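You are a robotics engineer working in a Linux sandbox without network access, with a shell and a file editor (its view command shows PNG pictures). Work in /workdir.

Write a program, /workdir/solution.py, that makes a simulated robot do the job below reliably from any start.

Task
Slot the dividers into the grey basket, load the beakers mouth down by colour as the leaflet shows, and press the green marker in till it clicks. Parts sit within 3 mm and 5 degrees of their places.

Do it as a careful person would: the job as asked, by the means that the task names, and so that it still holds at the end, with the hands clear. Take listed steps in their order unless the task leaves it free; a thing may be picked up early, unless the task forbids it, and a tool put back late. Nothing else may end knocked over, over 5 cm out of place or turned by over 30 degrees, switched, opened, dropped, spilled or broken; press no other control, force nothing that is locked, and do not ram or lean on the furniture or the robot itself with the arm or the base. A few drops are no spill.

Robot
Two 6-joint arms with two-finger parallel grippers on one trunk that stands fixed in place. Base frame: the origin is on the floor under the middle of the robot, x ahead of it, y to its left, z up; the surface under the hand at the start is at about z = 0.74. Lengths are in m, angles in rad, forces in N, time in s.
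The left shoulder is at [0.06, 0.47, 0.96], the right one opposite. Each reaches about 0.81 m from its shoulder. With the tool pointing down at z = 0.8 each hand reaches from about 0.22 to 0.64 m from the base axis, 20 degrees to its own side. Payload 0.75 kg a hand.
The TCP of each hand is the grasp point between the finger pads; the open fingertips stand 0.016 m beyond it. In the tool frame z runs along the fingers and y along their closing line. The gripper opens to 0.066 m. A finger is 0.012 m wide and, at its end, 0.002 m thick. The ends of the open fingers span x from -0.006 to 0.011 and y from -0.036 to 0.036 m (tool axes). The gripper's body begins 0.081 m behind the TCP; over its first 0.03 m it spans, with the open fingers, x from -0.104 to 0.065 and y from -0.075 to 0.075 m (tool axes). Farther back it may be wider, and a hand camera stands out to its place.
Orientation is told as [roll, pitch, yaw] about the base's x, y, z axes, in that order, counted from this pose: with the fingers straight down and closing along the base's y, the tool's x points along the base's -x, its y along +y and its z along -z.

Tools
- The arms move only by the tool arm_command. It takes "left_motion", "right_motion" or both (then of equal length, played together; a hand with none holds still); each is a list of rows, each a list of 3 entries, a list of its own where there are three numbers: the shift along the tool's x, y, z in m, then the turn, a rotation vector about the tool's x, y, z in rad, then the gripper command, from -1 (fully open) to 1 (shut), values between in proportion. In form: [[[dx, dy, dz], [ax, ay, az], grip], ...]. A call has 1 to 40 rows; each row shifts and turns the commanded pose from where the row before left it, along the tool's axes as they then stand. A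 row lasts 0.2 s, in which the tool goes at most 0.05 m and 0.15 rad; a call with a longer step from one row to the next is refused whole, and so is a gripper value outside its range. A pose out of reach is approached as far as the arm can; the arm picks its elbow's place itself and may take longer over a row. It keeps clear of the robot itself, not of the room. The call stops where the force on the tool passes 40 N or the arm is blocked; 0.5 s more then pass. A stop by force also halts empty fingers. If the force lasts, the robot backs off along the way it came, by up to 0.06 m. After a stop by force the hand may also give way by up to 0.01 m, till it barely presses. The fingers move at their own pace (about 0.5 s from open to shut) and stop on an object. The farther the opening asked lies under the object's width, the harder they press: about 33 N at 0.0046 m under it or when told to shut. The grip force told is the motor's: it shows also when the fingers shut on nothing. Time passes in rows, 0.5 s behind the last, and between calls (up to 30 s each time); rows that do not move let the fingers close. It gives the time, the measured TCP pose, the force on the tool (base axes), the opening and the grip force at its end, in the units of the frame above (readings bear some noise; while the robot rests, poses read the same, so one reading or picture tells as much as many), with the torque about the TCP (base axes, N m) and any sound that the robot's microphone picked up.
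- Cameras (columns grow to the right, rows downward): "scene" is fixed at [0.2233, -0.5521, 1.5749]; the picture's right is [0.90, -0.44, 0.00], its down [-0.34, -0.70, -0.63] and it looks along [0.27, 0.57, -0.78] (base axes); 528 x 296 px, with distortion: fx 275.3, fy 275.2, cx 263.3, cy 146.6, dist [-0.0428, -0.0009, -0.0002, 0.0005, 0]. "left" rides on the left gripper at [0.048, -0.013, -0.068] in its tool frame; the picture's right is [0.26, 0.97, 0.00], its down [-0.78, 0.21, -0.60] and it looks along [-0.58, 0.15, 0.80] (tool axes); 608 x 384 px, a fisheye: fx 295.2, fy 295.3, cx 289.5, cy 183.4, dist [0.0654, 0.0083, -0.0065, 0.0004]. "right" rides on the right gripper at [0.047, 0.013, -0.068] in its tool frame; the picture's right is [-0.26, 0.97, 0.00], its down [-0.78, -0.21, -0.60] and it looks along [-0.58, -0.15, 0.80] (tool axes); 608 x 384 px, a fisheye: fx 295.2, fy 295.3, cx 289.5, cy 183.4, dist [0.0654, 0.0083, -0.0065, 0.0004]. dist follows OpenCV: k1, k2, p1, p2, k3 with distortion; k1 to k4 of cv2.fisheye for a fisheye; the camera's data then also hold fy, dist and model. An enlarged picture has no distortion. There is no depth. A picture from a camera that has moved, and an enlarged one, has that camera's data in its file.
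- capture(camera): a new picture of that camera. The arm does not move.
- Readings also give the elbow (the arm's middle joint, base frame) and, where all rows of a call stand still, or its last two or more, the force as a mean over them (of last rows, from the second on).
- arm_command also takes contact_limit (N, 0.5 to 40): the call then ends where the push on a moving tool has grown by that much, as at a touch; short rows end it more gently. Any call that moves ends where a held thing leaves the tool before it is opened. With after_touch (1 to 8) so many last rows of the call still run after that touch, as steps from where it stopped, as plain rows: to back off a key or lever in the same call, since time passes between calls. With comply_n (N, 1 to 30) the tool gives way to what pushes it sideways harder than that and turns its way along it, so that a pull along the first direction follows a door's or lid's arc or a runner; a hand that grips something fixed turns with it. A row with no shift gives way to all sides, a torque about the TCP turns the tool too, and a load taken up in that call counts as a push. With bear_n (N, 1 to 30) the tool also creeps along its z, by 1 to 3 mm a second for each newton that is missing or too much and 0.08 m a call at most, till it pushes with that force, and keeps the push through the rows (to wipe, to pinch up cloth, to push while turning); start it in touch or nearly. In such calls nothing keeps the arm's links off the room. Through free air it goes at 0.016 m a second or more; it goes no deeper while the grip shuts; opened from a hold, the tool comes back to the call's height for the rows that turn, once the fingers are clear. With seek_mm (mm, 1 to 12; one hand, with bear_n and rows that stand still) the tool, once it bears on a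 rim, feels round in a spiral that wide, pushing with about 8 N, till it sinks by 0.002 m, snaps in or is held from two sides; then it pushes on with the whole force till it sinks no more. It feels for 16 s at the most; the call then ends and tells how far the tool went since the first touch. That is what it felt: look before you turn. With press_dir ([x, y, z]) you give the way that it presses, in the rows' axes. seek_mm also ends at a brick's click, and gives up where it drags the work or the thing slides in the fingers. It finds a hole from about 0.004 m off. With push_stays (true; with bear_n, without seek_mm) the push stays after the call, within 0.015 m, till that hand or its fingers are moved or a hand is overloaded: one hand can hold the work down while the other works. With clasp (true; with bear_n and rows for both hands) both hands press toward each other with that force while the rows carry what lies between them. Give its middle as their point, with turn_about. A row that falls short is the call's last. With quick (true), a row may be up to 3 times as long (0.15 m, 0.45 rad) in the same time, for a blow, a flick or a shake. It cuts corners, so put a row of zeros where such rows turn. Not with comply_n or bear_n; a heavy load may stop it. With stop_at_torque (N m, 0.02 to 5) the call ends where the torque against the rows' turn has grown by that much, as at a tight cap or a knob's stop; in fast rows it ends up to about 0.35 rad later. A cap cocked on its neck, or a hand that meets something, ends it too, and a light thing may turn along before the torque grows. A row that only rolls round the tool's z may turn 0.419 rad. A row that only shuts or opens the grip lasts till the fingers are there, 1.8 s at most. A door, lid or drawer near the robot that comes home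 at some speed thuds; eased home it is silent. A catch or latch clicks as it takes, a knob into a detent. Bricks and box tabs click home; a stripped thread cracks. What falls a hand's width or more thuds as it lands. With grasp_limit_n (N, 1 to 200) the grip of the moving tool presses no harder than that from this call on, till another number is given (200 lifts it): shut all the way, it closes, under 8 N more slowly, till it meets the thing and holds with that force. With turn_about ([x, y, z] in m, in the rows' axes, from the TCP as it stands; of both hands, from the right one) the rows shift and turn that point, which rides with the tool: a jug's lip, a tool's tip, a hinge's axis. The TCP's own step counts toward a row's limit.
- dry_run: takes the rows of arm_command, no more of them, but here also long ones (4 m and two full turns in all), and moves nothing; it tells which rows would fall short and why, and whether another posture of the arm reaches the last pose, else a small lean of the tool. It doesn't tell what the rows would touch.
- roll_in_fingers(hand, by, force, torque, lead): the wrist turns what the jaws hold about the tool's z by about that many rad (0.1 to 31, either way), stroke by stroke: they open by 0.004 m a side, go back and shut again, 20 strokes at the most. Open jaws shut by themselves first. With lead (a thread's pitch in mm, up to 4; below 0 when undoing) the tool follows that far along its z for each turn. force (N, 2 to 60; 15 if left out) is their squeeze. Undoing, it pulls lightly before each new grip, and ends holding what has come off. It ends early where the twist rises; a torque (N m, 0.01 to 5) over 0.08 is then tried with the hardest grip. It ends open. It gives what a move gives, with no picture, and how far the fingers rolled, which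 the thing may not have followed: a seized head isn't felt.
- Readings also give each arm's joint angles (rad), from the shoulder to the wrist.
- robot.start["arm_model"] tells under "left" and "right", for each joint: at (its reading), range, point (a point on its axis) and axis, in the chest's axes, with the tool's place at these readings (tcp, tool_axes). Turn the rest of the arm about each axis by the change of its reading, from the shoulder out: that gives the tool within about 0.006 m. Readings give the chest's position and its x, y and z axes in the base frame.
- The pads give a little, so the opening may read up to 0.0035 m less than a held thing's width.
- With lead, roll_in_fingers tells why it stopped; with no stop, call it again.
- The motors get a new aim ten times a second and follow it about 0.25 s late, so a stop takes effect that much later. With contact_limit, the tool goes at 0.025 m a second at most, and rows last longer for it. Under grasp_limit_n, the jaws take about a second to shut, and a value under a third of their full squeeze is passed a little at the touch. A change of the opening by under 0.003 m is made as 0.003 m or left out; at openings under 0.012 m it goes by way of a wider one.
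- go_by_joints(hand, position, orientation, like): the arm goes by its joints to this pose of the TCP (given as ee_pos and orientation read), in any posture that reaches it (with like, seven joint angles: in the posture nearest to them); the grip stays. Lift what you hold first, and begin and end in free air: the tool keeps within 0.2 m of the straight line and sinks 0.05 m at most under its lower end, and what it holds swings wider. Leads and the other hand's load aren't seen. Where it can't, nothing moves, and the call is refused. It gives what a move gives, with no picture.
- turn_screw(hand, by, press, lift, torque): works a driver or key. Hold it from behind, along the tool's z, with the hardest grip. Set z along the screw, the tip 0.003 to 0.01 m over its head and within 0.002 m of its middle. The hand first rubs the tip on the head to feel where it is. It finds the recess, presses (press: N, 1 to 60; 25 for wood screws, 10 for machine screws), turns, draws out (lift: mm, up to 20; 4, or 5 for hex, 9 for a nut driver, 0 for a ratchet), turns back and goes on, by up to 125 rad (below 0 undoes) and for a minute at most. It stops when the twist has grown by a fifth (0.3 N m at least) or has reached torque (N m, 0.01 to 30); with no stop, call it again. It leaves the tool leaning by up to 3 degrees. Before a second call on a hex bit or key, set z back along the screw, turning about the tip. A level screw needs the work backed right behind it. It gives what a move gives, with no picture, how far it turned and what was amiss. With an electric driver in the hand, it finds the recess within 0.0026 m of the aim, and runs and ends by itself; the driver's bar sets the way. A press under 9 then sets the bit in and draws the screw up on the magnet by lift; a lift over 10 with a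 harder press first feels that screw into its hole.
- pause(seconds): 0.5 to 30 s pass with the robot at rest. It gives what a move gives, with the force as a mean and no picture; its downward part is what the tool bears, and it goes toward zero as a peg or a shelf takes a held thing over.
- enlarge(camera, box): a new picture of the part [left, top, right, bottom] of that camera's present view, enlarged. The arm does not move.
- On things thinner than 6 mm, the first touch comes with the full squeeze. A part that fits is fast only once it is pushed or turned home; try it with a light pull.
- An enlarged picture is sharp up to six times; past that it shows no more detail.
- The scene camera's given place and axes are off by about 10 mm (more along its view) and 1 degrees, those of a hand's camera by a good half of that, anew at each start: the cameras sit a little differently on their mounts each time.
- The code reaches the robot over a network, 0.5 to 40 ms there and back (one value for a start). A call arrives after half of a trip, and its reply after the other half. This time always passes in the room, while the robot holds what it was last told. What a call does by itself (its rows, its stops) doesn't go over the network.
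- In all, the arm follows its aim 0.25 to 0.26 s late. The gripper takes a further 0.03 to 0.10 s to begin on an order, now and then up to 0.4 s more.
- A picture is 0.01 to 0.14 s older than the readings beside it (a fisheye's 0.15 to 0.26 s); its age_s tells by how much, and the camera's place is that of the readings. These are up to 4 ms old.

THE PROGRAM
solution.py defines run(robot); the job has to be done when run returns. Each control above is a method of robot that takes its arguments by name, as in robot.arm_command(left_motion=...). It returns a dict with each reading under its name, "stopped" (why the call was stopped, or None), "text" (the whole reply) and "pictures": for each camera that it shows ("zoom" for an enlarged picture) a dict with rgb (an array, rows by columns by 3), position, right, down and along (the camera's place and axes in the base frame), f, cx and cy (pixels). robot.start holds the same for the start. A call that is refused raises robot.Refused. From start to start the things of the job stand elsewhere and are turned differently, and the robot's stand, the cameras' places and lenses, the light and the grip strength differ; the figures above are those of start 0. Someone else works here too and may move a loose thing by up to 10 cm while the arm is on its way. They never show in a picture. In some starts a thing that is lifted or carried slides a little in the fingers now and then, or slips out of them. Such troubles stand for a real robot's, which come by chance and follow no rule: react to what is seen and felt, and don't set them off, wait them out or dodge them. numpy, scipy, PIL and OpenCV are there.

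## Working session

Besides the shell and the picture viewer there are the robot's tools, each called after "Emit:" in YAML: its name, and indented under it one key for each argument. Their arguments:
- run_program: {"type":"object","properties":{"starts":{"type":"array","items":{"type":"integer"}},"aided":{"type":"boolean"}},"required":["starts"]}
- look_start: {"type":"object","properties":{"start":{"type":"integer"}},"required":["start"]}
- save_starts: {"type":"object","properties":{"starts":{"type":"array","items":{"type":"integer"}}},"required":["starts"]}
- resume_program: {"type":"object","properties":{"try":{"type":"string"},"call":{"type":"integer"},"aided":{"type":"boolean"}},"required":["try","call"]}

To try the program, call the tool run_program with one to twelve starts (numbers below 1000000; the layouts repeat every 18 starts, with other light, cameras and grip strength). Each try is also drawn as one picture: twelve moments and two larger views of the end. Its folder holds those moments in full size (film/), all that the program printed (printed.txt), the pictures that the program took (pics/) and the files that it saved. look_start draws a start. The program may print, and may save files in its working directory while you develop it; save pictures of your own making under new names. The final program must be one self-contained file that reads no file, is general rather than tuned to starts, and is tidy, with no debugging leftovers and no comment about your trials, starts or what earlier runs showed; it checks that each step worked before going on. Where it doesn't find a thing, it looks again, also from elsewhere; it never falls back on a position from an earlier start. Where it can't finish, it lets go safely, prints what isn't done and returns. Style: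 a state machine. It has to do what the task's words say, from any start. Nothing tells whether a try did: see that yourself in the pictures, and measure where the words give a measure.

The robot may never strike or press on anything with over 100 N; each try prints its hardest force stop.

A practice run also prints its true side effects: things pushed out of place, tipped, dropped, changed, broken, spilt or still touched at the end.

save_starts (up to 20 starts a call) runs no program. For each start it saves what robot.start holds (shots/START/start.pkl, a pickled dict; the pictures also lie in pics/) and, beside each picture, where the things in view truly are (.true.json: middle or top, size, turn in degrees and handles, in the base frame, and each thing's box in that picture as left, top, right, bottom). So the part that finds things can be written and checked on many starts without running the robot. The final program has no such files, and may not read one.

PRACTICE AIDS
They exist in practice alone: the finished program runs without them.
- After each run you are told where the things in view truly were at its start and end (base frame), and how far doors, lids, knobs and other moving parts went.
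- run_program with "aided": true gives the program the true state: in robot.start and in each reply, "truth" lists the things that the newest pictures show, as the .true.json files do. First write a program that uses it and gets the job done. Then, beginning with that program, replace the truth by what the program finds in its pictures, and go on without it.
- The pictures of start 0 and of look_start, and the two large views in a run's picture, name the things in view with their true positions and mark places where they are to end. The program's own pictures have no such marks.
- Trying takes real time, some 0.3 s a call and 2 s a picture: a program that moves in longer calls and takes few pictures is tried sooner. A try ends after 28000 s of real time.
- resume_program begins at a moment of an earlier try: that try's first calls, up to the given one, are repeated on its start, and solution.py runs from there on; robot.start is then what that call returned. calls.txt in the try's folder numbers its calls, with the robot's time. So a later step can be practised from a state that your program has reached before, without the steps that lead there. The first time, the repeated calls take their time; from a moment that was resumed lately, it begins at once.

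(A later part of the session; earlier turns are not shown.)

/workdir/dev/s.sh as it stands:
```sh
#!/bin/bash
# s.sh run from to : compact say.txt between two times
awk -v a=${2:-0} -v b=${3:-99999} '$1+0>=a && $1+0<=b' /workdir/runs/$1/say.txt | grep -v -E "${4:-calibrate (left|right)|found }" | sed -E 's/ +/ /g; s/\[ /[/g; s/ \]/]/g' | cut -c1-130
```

```bash
cd /workdir; ls; wc -l src/*.py; cat build.sh
```

```text
build.sh
dev
pics
runs
shots
solution.py
src
start0
   158 src/p1_geometry.py
   374 src/p2_vision.py
   523 src/p3_parts.py
   425 src/p4_arm.py
   330 src/p5_plan.py
   443 src/p6_scene.py
   505 src/p7_job.py
  2758 total
#!/bin/bash
# build.sh            -> final program;  build.sh dev [extra.py] -> with logging (and another run())
cd /workdir
if [ "$1" = dev ]; then cat src/p*.py $2 dev/wrap.py > solution.py
else cat src/p*.py | grep -v -E '^\s*(say|note)\(' > solution.py; fi
python3 -m py_compile solution.py && rm -rf __pycache__ && wc -l solution.py
```

```bash
cd /workdir; cat src/p7*.py | head -420
```

```text
# ----------------------------------------------------------------------------------------------
# The job
# ----------------------------------------------------------------------------------------------

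HOVER = TALLEST + 0.035
ALONG_PADS = np.array([1, 0, 1, 0, 1, 0])
ACROSS_PADS = np.array([0, 1, 0, 1, 0, 1])
MOST_TROUBLES = 12
MOST_DRAGS = 6
MOST_CARRIES = 8
MOST_PRESSES = 8


class State(enum.Enum):
    CALIBRATE = 'calibrate'
    SCAN = 'scan'
    CHOOSE = 'choose'
    PICK = 'pick'
    DRAG = 'drag'
    SLOT = 'slot'
    SET = 'set_down'
    INSERT = 'insert'
    PRESS = 'press'
    CHECK = 'check'
    INSPECT = 'inspect'
    RECOVER = 'recover'
    PUT_BACK = 'put_back'
    FINISH = 'finish'
    DONE = 'done'


CARRY = {Basket: State.DRAG, Divider: State.SLOT, Beaker: State.SET, Marker: State.INSERT}


def is_down(heights):
    """Whether a divider whose ends are seen at these heights stands on the basket's floor."""
    return heights.mean() < 0.003 and heights.max() < 0.005


class Job:
    """The state machine: each state is a method that gives the next state, and any trouble leads to RECOVER."""

    def __init__(self, robot):
        self.robot, self.scene = robot, Scene(robot)
        self.planner = Planner(self.scene)
        self.move, self.inspected, self.counts = None, False, collections.Counter()
        self.last_seen = SCAN_SPOTS[0]

    def run(self):
        state = State.CALIBRATE
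        while state is not State.DONE:
            say(state.name)
            try:
                state = getattr(self, state.value)()
            except (Trouble, self.robot.Refused) as trouble:
                say('TROUBLE', trouble)
                print(f'{state.name.lower()}: {trouble}')
                self.counts['troubles in a row'] += 1
                if state is State.PICK or state in CARRY.values():
                    self.move.arm.mishaps.append((self.move.start if state is State.PICK else self.move.end) @ self.move.grasp)
                if state is State.FINISH:
                    state = State.DONE
                else:
                    state = State.RECOVER if self.counts['troubles in a row'] < MOST_TROUBLES else State.FINISH
        for seat in self.empty_seats():
            print(f'not done: a {seat.name} is not in its place')

    def seated(self, part):
        return not self.scene.is_held(part) and any(seat.holds(part, self.scene.basket) for seat in SEATS)

    def empty_seats(self):
        things = [part for part in self.scene.things if not self.scene.is_held(part)]
        return [seat for seat in SEATS if not any(seat.holds(part, self.scene.basket) for part in things)]

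    # -- Finding and choosing -------------------------------------------------------------------

    def calibrate(self):
        self.counts['calibrations'] += 1
        if self.counts['calibrations'] > 4:
            return State.FINISH
        self.scene.calibrate()
        self.scene.find_front()
        return State.SCAN

    def scan(self):
        self.counts['scans'] += 1
        self.scene.scan(self.last_seen, (0.0, 0.8, -0.8, 1.4)[(self.counts['scans'] - 1) % 4])
        return State.CHOOSE

    def choose(self):
        scene, empty = self.scene, self.empty_seats()
        holder = next((arm for arm in scene.arms if arm.holds), None)
        before_marker = len(empty) == 1 and not holder
        if (not empty or before_marker) and not self.inspected:
            return State.INSPECT
        if not empty:
            return State.FINISH
        name = empty[0].name
        seats = [seat for seat in empty if seat.name == name]
        parts = [part for part in scene.named(name) if not self.seated(part)]
        if len(parts) < len(seats) and self.counts['scans'] < 4 and not holder:
            return State.SCAN
        self.counts['scans'] = 0
        if holder:
            self.move = self.planner.move_on(holder, empty)
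            if self.move:
                return CARRY[type(self.move.part)]
        elif any(isinstance(part, Marker) and scene.in_basket(part) for part in parts):
            self.move = self.planner.press_move(parts[0])
            if self.move:
                return State.PRESS if self.counts['presses'] < MOST_PRESSES else State.FINISH
            parts = []
        self.move = self.next_move(empty, seats, [] if holder else parts)
        if not self.move or self.counts[self.move.part.name] > MOST_CARRIES * max(1, len(scene.named(self.move.part.name))):
            return State.PUT_BACK if holder else State.FINISH
        say('move', self.move.arm.side, self.move.part.name, 'from', self.move.start[:3, 3] * 1e3, 'to', self.move.end[:3, 3] * 1e3, 'final' if self.move.final else 'cell' if self.move.seat else '', 'tilt %.2f' % np.arcsin(self.move.grasp[0, 2]))
        return State.PICK

    def next_move(self, empty, seats, parts):
        """Stands a fallen beaker up, or brings the basket into reach, or else takes one of some parts towards its seats."""
        planner, standing = self.planner, [part for part in parts if not part.toppled]
        move = next(filter(None, (planner.righting_move(part) for part in self.scene.things if part.toppled and parts)), None)
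        if not move and self.counts['drags'] < MOST_DRAGS:
            stage = [seat for seat in empty if ('divider' in seat.name) == ('divider' in seats[0].name)]
            move = planner.basket_move(stage, 1.0 if self.counts['drags'] < 3 else 2.0)
        return move or (planner.next_move(standing, seats) if standing else None)

    # -- Taking ---------------------------------------------------------------------------------

    def confirm(self, arm, part):
        """Looks at a part from above it, and tells whether it is about where it was."""
        scene = self.scene
        view = scene.look(arm)
        if isinstance(part, Round):
            scene.review(view)
            there = part in scene.things and (scene.sight(scene.look(arm, part.corners(0.012)), part) or part.toppled)
            if not there:
                self.mislay(part, arm)
        elif scene.on_stand(part):
            there = not scene.stand_has_moved(view)
            if not there:
                scene.forget_stand()
        else:
            there = scene.sight_basket(view)
            if not there:
                scene.find_basket(arm)
        return there

    def mislay(self, part, arm):
        """Forgets a part that is not where it was thought to be."""
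        scene = self.scene
        inside = scene.in_basket(part)
        if part in scene.things:
            scene.things.remove(part)
        if inside:
            scene.review(scene.find_basket(arm))

    def pick(self):
        scene, move = self.scene, self.move
        arm, part, planned = move.arm, move.part, move.part.T
        self.last_seen = part.place
        self.counts[part.name] += 1
        scene.park(scene.other(arm))
        arm.set_gap(move.opening)
        goal = move.start @ move.grasp
        scene.travel(arm, goal, 0.06 if part.toppled else HOVER - apply(goal, PINCH)[2])
        if not self.confirm(arm, part):
            return State.CHOOSE
        pinch = apply(goal, PINCH)
        way = apply(part.T @ inverse(planned), pinch) - pinch
        if np.linalg.norm(way) > 0.008:
            return State.CHOOSE
        start = shift(way) @ about(pinch, turn(yaw_of(part.T @ inverse(planned)))) @ move.start
        goal = start @ move.grasp
        arm.hoist(goal, 0.03)
        arm.settle(arm.above(goal, 0.03), level=0.002, height=0.006, tries=3)
        arm.hoist(goal, 0, 0.01)
        if not arm.settle(goal) and np.linalg.norm(arm.miss(goal)[:3]) > 0.005:
            raise Trouble(f'the {arm.side} hand cannot get round the {part.name}')
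        arm.set_gap(0, part.squeeze)
        say('  gap', arm.gap * 1e3, arm.miss(goal) * 1e3)
        if not max(move.width - 0.005, 0.0012) < arm.gap < move.width + 0.004:
            scene.things = [other for other in scene.things if other is not part]
            raise Trouble(f'the {arm.side} hand has missed the {part.name}')
        if part is not scene.basket:
            miss = pose_vector(inverse(arm.tool) @ goal)
            arm.bear(part, arm.tool @ small_pose(miss * ALONG_PADS) @ inverse(move.grasp))
            part.origin, self.inspected = start, False
            arm.hoist(goal, 0.025, 0.007, free=False)
        return CARRY[type(part)]

    # -- Carrying and putting -------------------------------------------------------------------

    def drag(self):
        """Slides the basket, which the hand holds by a wall, to where its seats are in better reach."""
        scene, move = self.scene, self.move
        arm, grasp = move.arm, inverse(scene.basket.T) @ move.arm.tool
        self.counts['drags'] += 1
        try:
            arm.line(move.end @ grasp, 0.004, free=False)
            arm.relax()
        finally:
            scene.shift_base(scene.basket, levelled(arm.tool @ inverse(grasp)))
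        arm.set_gap(move.opening)
        scene.find_basket(arm)
        return State.CHOOSE

    def goal(self):
        """The tool's pose that has the held part at its destination."""
        move = self.move
        move.end = self.planner.berth(move.arm, self.scene.basket.T @ move.seat.T if move.seat else move.end, move.end)
        if move.end is None:
            raise Trouble(f'the {move.part.name} cannot be put down as it is held')
        return move.end @ inverse(move.arm.hold)

    def feet(self):
        return apply(self.move.arm.hold, self.move.part.feet)

    def look_down(self):
        """A picture from the carrying hand. The basket is placed anew by it, or else by one from the watching hand."""
        scene, arm = self.scene, self.move.arm
        view, trust = scene.look(arm), 0.0 if isinstance(self.move.part, Beaker) else 1.0
        if self.move.seat and not scene.sight_basket(view, trust) and not scene.sight_basket(scene.look(scene.other(arm)), 0):
            raise Trouble('the basket is not where it was')
        return view

    def post_watcher(self):
        """Has the other hand watch a seat from the side; after trouble, from elsewhere."""
        scene, move = self.scene, self.move
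        watcher, aside = scene.other(move.arm), (0, 1, -1)[self.counts['troubles in a row'] % 3]
        if isinstance(move.part, Divider):
            scene.aim_across(watcher, move.end @ shift(0.045 * UP) @ turn(0.3 * aside), 0.6)
        elif move.seat:
            scene.aim(watcher, (move.end[:3, 3] + scene.basket.place) / 2 + 0.04 * UP, 0.34, 0.7 * aside, 0.2)

    def bring(self):
        """Carries the part to above its destination."""
        scene, move = self.scene, self.move
        goal = move.end @ move.grasp
        scene.park(scene.other(move.arm))
        scene.travel(move.arm, goal, TALLEST + 0.02 - move.end[2, 3] - move.part.feet[:, 2].min())
        self.post_watcher()
        return self.look_down()

    def measure_load(self, view):
        """Measures how the part sits in the fingers, by a view from their own hand or else from the watching one."""
        scene, arm = self.scene, self.move.arm
        if not scene.sight_load(view, arm, ALONG_PADS + ACROSS_PADS) and self.move.seat:
            self.watch()

    def come_to(self, height, level):
        """Brings the part's feet to some height straight above their place."""
        arm, goal = self.move.arm, self.goal()
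        arm.line(arm.above(goal, arm.tool[2, 3] - goal[2, 3]))
        arm.hoist(goal, height, 0.01)
        arm.settle(arm.above(goal, height), self.feet(), level)

    def let_go(self):
        arm, part = self.move.arm, self.move.part
        if not isinstance(part, Beaker):
            arm.relax()
        arm.set_gap(part.opening)
        part.T, part.unfinished = self.move.end, not self.move.final
        part.settings += 1
        self.counts['troubles in a row'] = 0
        return State.CHECK

    def side_view(self):
        """A picture of the part and the basket from the hand that does not carry."""
        scene = self.scene
        view = scene.look(scene.other(self.move.arm), np.vstack([self.move.part.corners(0.01), scene.basket.corners()]))
        if not scene.sight_basket(view, 0):
            raise Trouble('the basket is not where it was')
        return view

    def watch(self):
        """Measures from the side how the part has slid or tipped in the fingers; gives its feet's heights over their places."""
        scene, arm, view = self.scene, self.move.arm, self.side_view()
        if not scene.sight_load(view, arm, ALONG_PADS):
            closer = scene.look(view.arm, arm.load.corners(0.015))
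            closer.pose = view.pose
            if not scene.sight_load(closer, arm, ALONG_PADS):
                raise Trouble(f'the {arm.load.name} is not to be made out in the hand')
        feet = apply(inverse(self.move.end) @ arm.load.T, arm.load.feet)
        say('  feet', feet.ravel() * 1e3)
        return feet[:, 2]

    def tip_back(self):
        """Tips the divider in the fingers till it is held as planned, by bearing its lower end on the basket's rim."""
        move, arm, divider = self.move, self.move.arm, self.move.part
        planned = move.end @ move.grasp
        low, high = sorted(apply(planned, self.feet()), key=lambda foot: foot[2])
        drop, pinch = (high - low)[2] / 2, apply(inverse(arm.hold), PINCH)
        if drop < 0.005:
            return
        way = 0.025 * unit((low - high) * [1, 1, 0]) + (RIM - FLOOR) * UP
        goal = arm.above(shift(way + apply(move.end, pinch) - apply(planned, PINCH)) @ planned, 0)
        arm.hoist(arm.tool, max(0.0, goal[2, 3] + drop + 0.012 - arm.tool[2, 3]), 0.007, free=False)
        arm.line(arm.above(goal, arm.tool[2, 3] - goal[2, 3]))
        arm.hoist(goal, drop + 0.006, 0.01)
        arm.lower(goal, step=0.004)
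        arm.bear(divider, shift(apply(arm.tool, PINCH) - apply(move.end, pinch)) @ move.end)
        arm.hoist(goal, 0.018, 0.007, free=False)
        say('  tipped back', drop * 1e3)
        self.watch()

    def slot(self):
        """Slots the divider into its grooves, with the other hand's camera watching from the side."""
        arm, entry = self.move.arm, RIM - FLOOR + 0.005
        self.bring()
        self.watch()
        for _ in range(4):
            self.tip_back()
            self.come_to(entry + 0.002, 0.0015)
            self.look_down()
            self.watch()
            goal, middle = self.goal(), self.feet().mean(0)
            arm.settle(arm.above(goal, entry), self.feet(), 0.0005)
            arm.lower(arm.above(goal, entry - 0.018), middle, 0.005)
            say('  in', arm.miss(goal, middle) * 1e3)
            if self.watch().max() < entry - 0.013:
                arm.lower(goal, middle)
                arm.push(goal, 4.0, middle)
                say('  down', arm.miss(goal, middle) * 1e3)
                if is_down(self.watch()):
                    return self.let_go()
            arm.hoist(goal, entry + 0.012, 0.007, free=False)
            self.watch()
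        raise Trouble('the divider does not go into its grooves')

    def set_down(self):
        """Stands the beaker in its cell, or on the table for the other hand."""
        scene, move, arm = self.scene, self.move, self.move.arm
        view = self.bring()
        self.measure_load(view)
        scene.review(view)
        if scene.occupant(move.end, move.part):
            raise Trouble('something stands where the beaker is to go')
        self.come_to(0.06, 0.002)
        self.measure_load(self.look_down())
        self.come_to(0.012, 0.0015)
        goal, foot = arm.above(self.goal(), 0.0015), self.feet()[0]
        arm.line(goal, 0.004)
        arm.settle(goal, [foot], 0.0005, 0.0012)
        say('  down', arm.miss(goal, foot) * 1e3)
        if arm.miss(goal, foot)[2] < -0.008:
            raise Trouble('the beaker does not get down to the floor')
        return self.let_go()

    def insert(self):
        """Sets the marker's pin in the socket and lets go."""
        scene, arm, marker = self.scene, self.move.arm, self.move.part
        self.bring()
        scene.sounds.clear()
        self.measure_load(scene.look(arm, marker.corners(0.012)))
        for _ in range(3):
            self.come_to(PIN_LENGTH + 0.006, 0.0015)
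            self.look_down()
            self.measure_load(scene.look(arm, marker.corners(0.012)))
            goal, pin = self.goal(), self.feet()[0]
            arm.settle(arm.above(goal, PIN_LENGTH + 0.003), [pin], 0.0005)
            arm.lower(arm.above(goal, MARKER_STROKE - 0.002), pin, 0.003, most=0.005)
            self.measure_load(scene.look(arm, marker.corners(0.012)))
            say('  in', arm.miss(goal, pin) * 1e3, (apply(inverse(self.move.end) @ marker.T, marker.feet[0]) - marker.feet[0]) * 1e3)
            if (marker.place - self.move.end[:3, 3])[2] < MARKER_STROKE + 0.0013:
                self.let_go()
                marker.T, marker.unfinished = shift(MARKER_STROKE * UP) @ marker.T, True
                arm.hoist(arm.tool, 0.03, 0.006, free=False)
                self.move = self.planner.press_move(marker)
                return State.PRESS if self.move else State.CHOOSE
            arm.hoist(goal, PIN_LENGTH + 0.012, 0.005, free=False)
        raise Trouble('the marker does not go into its socket')

    def sight_cap(self):
        """Lifts the hand off the marker, and measures how far that is from its seat."""
        scene, arm, marker = self.scene, self.move.arm, self.move.part
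        arm.hoist(arm.tool, self.move.end[2, 3] + 0.046 - apply(arm.tool, FINGERTIP)[2], 0.006, free=False)
        arm.set_gap(marker.opening)
        offset = scene.sight_in_socket(self.look_down(), marker)
        return scene.sight_in_socket(self.side_view(), marker) if offset is None else offset

    def bear_on_cap(self, offset, most):
        """Sets the shut fingertips on the middle of the cap and presses ever harder, up to some force or to a click."""
        scene, arm, marker = self.scene, self.move.arm, self.move.part
        stance = self.move.end @ self.move.grasp
        tip = FINGERTIP - [np.clip(0.04 * stance[2, 0], -0.004, 0.004), 0, 0]
        goal = aim = shift(apply(scene.basket.T, SOCKET + offset + marker.height * UP) - apply(stance, tip)) @ stance
        scene.sounds.clear()
        arm.set_gap(0)
        arm.line(arm.above(goal, arm.tool[2, 3] - goal[2, 3]))
        arm.hoist(goal, 0.005, 0.005)
        arm.settle(arm.above(goal, 0.005), [tip], 0.0006)
        arm.lower(goal, tip, 0.003, most=0.004)
        for force in range(6, most + 1, 4):
            drift = arm.miss(goal, tip)[:3]
            if 'snap' in scene.sounds or np.hypot(*drift[:2]) > 0.005:
                break
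            aim = shift(0.5 * drift * [1, 1, 0]) @ aim
            arm.push(shift(-(drift[2] + 0.001) * UP) @ aim, force, tip)
            say('  push', force, arm.miss(goal, tip) * 1e3, arm.reply[arm.side + '_ft_force'])
        arm.relax()

    def press(self):
        """Presses the marker in till it clicks, and looks that it stays down."""
        scene, arm, marker = self.scene, self.move.arm, self.move.part
        scene.park(scene.other(arm))
        scene.travel(arm, self.move.end @ self.move.grasp, 0.04)
        self.post_watcher()
        while True:
            offset = self.sight_cap()
            if 'snap' in scene.sounds and (offset is None or offset[2] < 0.75 * MARKER_STROKE):
                marker.T, marker.unfinished, marker.fixed = scene.basket.T @ shift(SOCKET), False, True
                say('placed', marker.name, [0], offset)
                return State.CHOOSE
            self.counts['presses'] += 1
            if offset is None or self.counts['presses'] > MOST_PRESSES:
                scene.things.remove(marker)
                raise Trouble('the marker has not clicked')
```

```bash
cd /workdir; cat src/p7*.py | tail -n +420; dev/s.sh 023_start55 1480 1640
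```

```text
                raise Trouble('the marker has not clicked')
            self.bear_on_cap(offset, min(18 + 4 * self.counts['presses'], 34))

    # -- Checking -------------------------------------------------------------------------------

    def check(self):
        """Draws the hand back and looks where the part has come to rest."""
        scene, arm, part = self.scene, self.move.arm, self.move.part
        self.last_seen = part.place
        arm.hoist(arm.tool, HOVER - apply(arm.tool, PINCH)[2], 0.01)
        if isinstance(part, Divider):
            view, seat = self.side_view(), scene.basket.T @ self.move.seat.T
            T, fit = part.locate_held(view, scene.parts, 0.0006)
            feet = apply(inverse(seat) @ T, part.feet)
            say('  seated %.2f %d' % (fit.match, fit.count), feet.ravel() * 1e3)
            note('part', part.name, T, T, view.pose)
            if not part.good(fit):
                scene.things.remove(part)
            elif np.abs(feet[:, 1]).max() > 0.005 or not is_down(feet[:, 2]):
                part.T, part.unfinished = T, True
        else:
            scene.examine(part, arm)
        say('placed', part.name, self.move.seat and np.array(self.move.seat.error(part, scene.basket)) * 1e3, self.seated(part))
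        return State.CHOOSE

    def inspect(self):
        """Measures all beakers in the basket once more, each from above."""
        scene = self.scene
        unseen = {part: inverse(scene.basket.T) @ part.T for part in scene.things if isinstance(part, Beaker) and scene.in_basket(part)}
        while unseen:
            chosen = max(unseen, key=lambda part: part.place[1])
            view = scene.examine(chosen, min(scene.arms, key=lambda arm: np.linalg.norm(chosen.place - arm.chain.shoulder)))
            for part in list(unseen):
                clear = view.overlooks(part.place, 0.88) and part.coloured(view, scene.parts)[0] > 0.9
                if part is chosen or part not in scene.things or (clear and scene.sight(view, part)):
                    before = scene.basket.T @ unseen.pop(part)
                    if np.linalg.norm(before[:3, 3] - part.place) < 0.002:
                        part.T = between(before, part.T, 0.5)
        self.inspected = True
        return State.CHOOSE

    def recover(self):
        """Gets the hands clear, and looks again at what a hand had to do with."""
        scene = self.scene
        for arm in scene.arms:
            arm.wait()
            if arm.load and not arm.holds:
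                self.last_seen = arm.load.place
                scene.things.remove(arm.load)
                arm.load = None
            if not arm.load and arm.grip == 1:
                arm.set_gap(min(arm.gap + 0.016, OPEN_GAP))
            try:
                scene.rise(arm)
            except Trouble:
                arm.shrug()
        if scene.front is None:
            return State.CALIBRATE
        scene.review(scene.find_basket(next(arm for arm in scene.arms if not arm.load)))
        return State.CHOOSE

    def put_back(self):
        """Sets what a hand holds down where it was taken."""
        scene = self.scene
        for arm in [arm for arm in scene.arms if arm.holds]:
            part, goal = arm.load, arm.load.origin @ inverse(arm.hold)
            scene.park(scene.other(arm))
            scene.travel(arm, goal, 0.03)
            arm.settle(arm.above(goal, 0.03), apply(arm.hold, part.feet))
            arm.lower(arm.above(goal, 0))
            arm.relax()
            arm.set_gap(part.opening)
            part.T = part.origin
            scene.rise(arm)
        return State.CHOOSE

    def finish(self):
        """Empties the hands and takes them away."""
        self.put_back()
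        for arm in self.scene.arms:
            self.scene.park(arm)
        return State.DONE


def run(robot):
    Job(robot).run()
1482.7 settle 1 [-0.53 0.97 1.61]
1483.7 basket right 0.00 0 [0. 0. 0. 0. 0. 0.]
1484.8 basket left 0.86 147 [-0.07 0.12 -0.87 0. 0.15 1.05]
1484.8 held right 1.00 81 [0.05 0.04 -0.08 -4.89 -5.22 -0.]
1489.7 settle 2 [-0.84 0.08 -1.38]
1494.8 settle 4 [-0.08 0.42 -1.21]
1494.8 down [-0.08 0.42 -1.21 3.39 -5.02 3.15]
1495.7 CHECK
1506.2 basket right 0.84 125 [-0.4 0.1 -0.46 0.32 -0.09 0.5]
1506.2 sight red beaker 0.92 125 [1. 1.] [1.45 -0.12 0. 0. 0. 0.] True
1506.2 placed red beaker [1.45 0.] True
1506.2 CHOOSE
1506.2 INSPECT
1515.5 basket left 0.82 146 [0.59 -0.73 -0.97 -2.31 -1.14 0.25]
1515.5 sight blue beaker 0.73 8 [0.17 0.25] [-0.02 0.04 0. 0. 0. -0.] False
1515.5 sight red beaker 0.99 158 [1. 1.] [-0.01 -0.06 0. 0. 0. 0.] True
1515.5 sight red beaker 0.91 106 [1. 1.] [-0.32 -0.2 0. 0. 0. -0.] True
1515.5 sight yellow beaker 0.69 74 [0.92 1.] [-0.26 -0.46 0. 0. 0. -0.] True
1518.9 basket left 0.82 168 [-0.25 0.22 -0.03 -0.41 -1.29 -1.48]
1518.9 sight red beaker 0.00 0 [1. 1.] [0. -0. 0. 0. 0. 0.] False
1518.9 sight blue beaker 0.89 150 [1. 1.] [-0.89 0.12 0. 0. 0. 0.] True
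1518.9 sight yellow beaker 0.94 100 [1. 1.] [-0.67 -0.41 0. 0. 0. 0.] True
1518.9 sight blue beaker 0.91 105 [1. 1.] [0.24 3.75 0. 0. 0. 0.01] True
1529.4 basket right 0.86 131 [-0.61 0.53 -0.01 0.48 0.43 -1.35]
1529.4 sight red beaker 0.93 127 [1. 1.] [0.23 -0.01 0. 0. 0. -0.] True
1529.4 sight yellow beaker 0.89 85 [1. 1.] [-0.37 -0.07 0. 0. 0. 0.] True
1533.4 basket right 0.82 140 [1.46 -0.08 0.58 1.08 -1.02 2.54]
1533.4 sight blue beaker 0.43 73 [1. 1.] [-6.94 -3.43 0. 0. 0. -0.] False
1543.5 basket left 0.84 137 [-0.92 0.2 -0.29 -0.49 0.35 0.98]
1543.5 sight blue beaker 0.90 124 [1. 1.] [-10.58 -0.94 0. 0. 0. -0.] True
1543.5 CHOOSE
1543.5 move left blue beaker from [360.2 34.22 746.] to [361.94 31.98 746.] final tilt 0.00
1543.5 PICK
1552.0 sight blue beaker 0.74 121 [1. 1.] [0.58 0.6 0. 0. 0. 0.03] True
1553.4 settle 0 [1.7 -0.42 5.62]
1554.7 settle 0 [-0.27 -0.71 0.83]
1555.8 gap 47.199999999999996 [-0.28 -0.68 1.41 -0.38 -2.97 5.52]
1557.4 SET
1564.7 basket left 0.94 121 [0.15 0.2 -0.21 1.33 0.82 1.21]
1564.7 held left 0.85 93 [0.59 0.15 0.7 -1.3 9.5 1.2]
1568.9 settle 1 [0.35 -0.41 0.91]
1569.9 basket left 0.95 106 [0.3 0.34 0.29 0.55 -0.07 1.59]
1569.9 held left 0.89 108 [-0.71 -0.29 -0.52 3.86 -10.82 1.59]
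1573.0 settle 0 [-0.08 0.69 -0.09]
1579.8 settle 6 [0.03 -0.14 0.98]
1579.8 down [0.03 -0.14 0.98 -2.03 0.1 1.01]
1580.8 CHECK
1591.2 basket left 0.81 210 [0.05 -0.35 0. 0.47 -0.34 -0.25]
1591.2 sight blue beaker 0.92 147 [1. 1.] [0.33 0.1 0. 0. 0. -0.] True
1591.2 placed blue beaker [0.34 0.] True
1591.2 CHOOSE
1591.2 move right blue beaker from [369.01 -50.92 746.] to [372.99 -42.16 746.] final tilt 0.00
1591.2 PICK
1603.8 sight red beaker 0.00 0 [1. 1.] [-0. -0. 0. 0. 0. -0.] False
1605.1 sight blue beaker 0.64 87 [1. 1.] [0.57 1.65 0. 0. 0. 0.] False
1609.3 basket right 0.72 158 [0.03 -0.04 -0.21 -0.48 0.09 1.45]
1609.3 sight blue beaker 1.00 83 [0.79 1.] [-8.61 -1.85 0. 0. 0. 0.] True
1609.3 CHOOSE
1609.3 move right blue beaker from [369.11 -50.77 746.] to [373.15 -42.21 746.] final tilt 0.00
1609.3 PICK
1615.2 sight red beaker 0.00 0 [1. 1.] [-0. -0. 0. 0. 0. -0.] False
1616.6 sight blue beaker 0.61 86 [1. 1.] [-0.92 1.01 0. 0. 0. 0.] False
1620.7 basket right 0.71 161 [0.49 1.13 0.14 -1.93 1.53 -0.59]
1621.9 basket right 0.90 262 [0.65 0.1 0.4 -1.07 -2.85 -1.38] closer
1621.9 sight blue beaker 1.00 81 [0.67 1.] [-5.83 -4.23 0. 0. 0. 0.] True
1621.9 CHOOSE
1621.9 move right blue beaker from [368.8 -50.06 746.] to [372.84 -41.51 746.] final tilt 0.00
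1621.9 PICK
1628.2 sight red beaker 0.00 0 [1. 1.] [-0. -0. 0. 0. 0. -0.] False
1629.5 sight blue beaker 0.63 88 [1. 1.] [-0.52 0.28 0. 0. 0. 0.02] False
1633.8 basket right 0.75 169 [-0.28 -0.04 -0.51 0.52 -1.34 1.56]
1633.8 sight blue beaker 1.00 73 [0.58 1.] [-8.71 -1.47 0. 0. 0. 0.] True
1633.8 CHOOSE
1633.8 move right blue beaker from [369. -50.39 746.] to [373.05 -41.87 746.] final tilt 0.00
1633.8 PICK
1640.0 sight red beaker 0.00 0 [1. 1.] [-0. -0. 0. 0. 0. -0.] False
```

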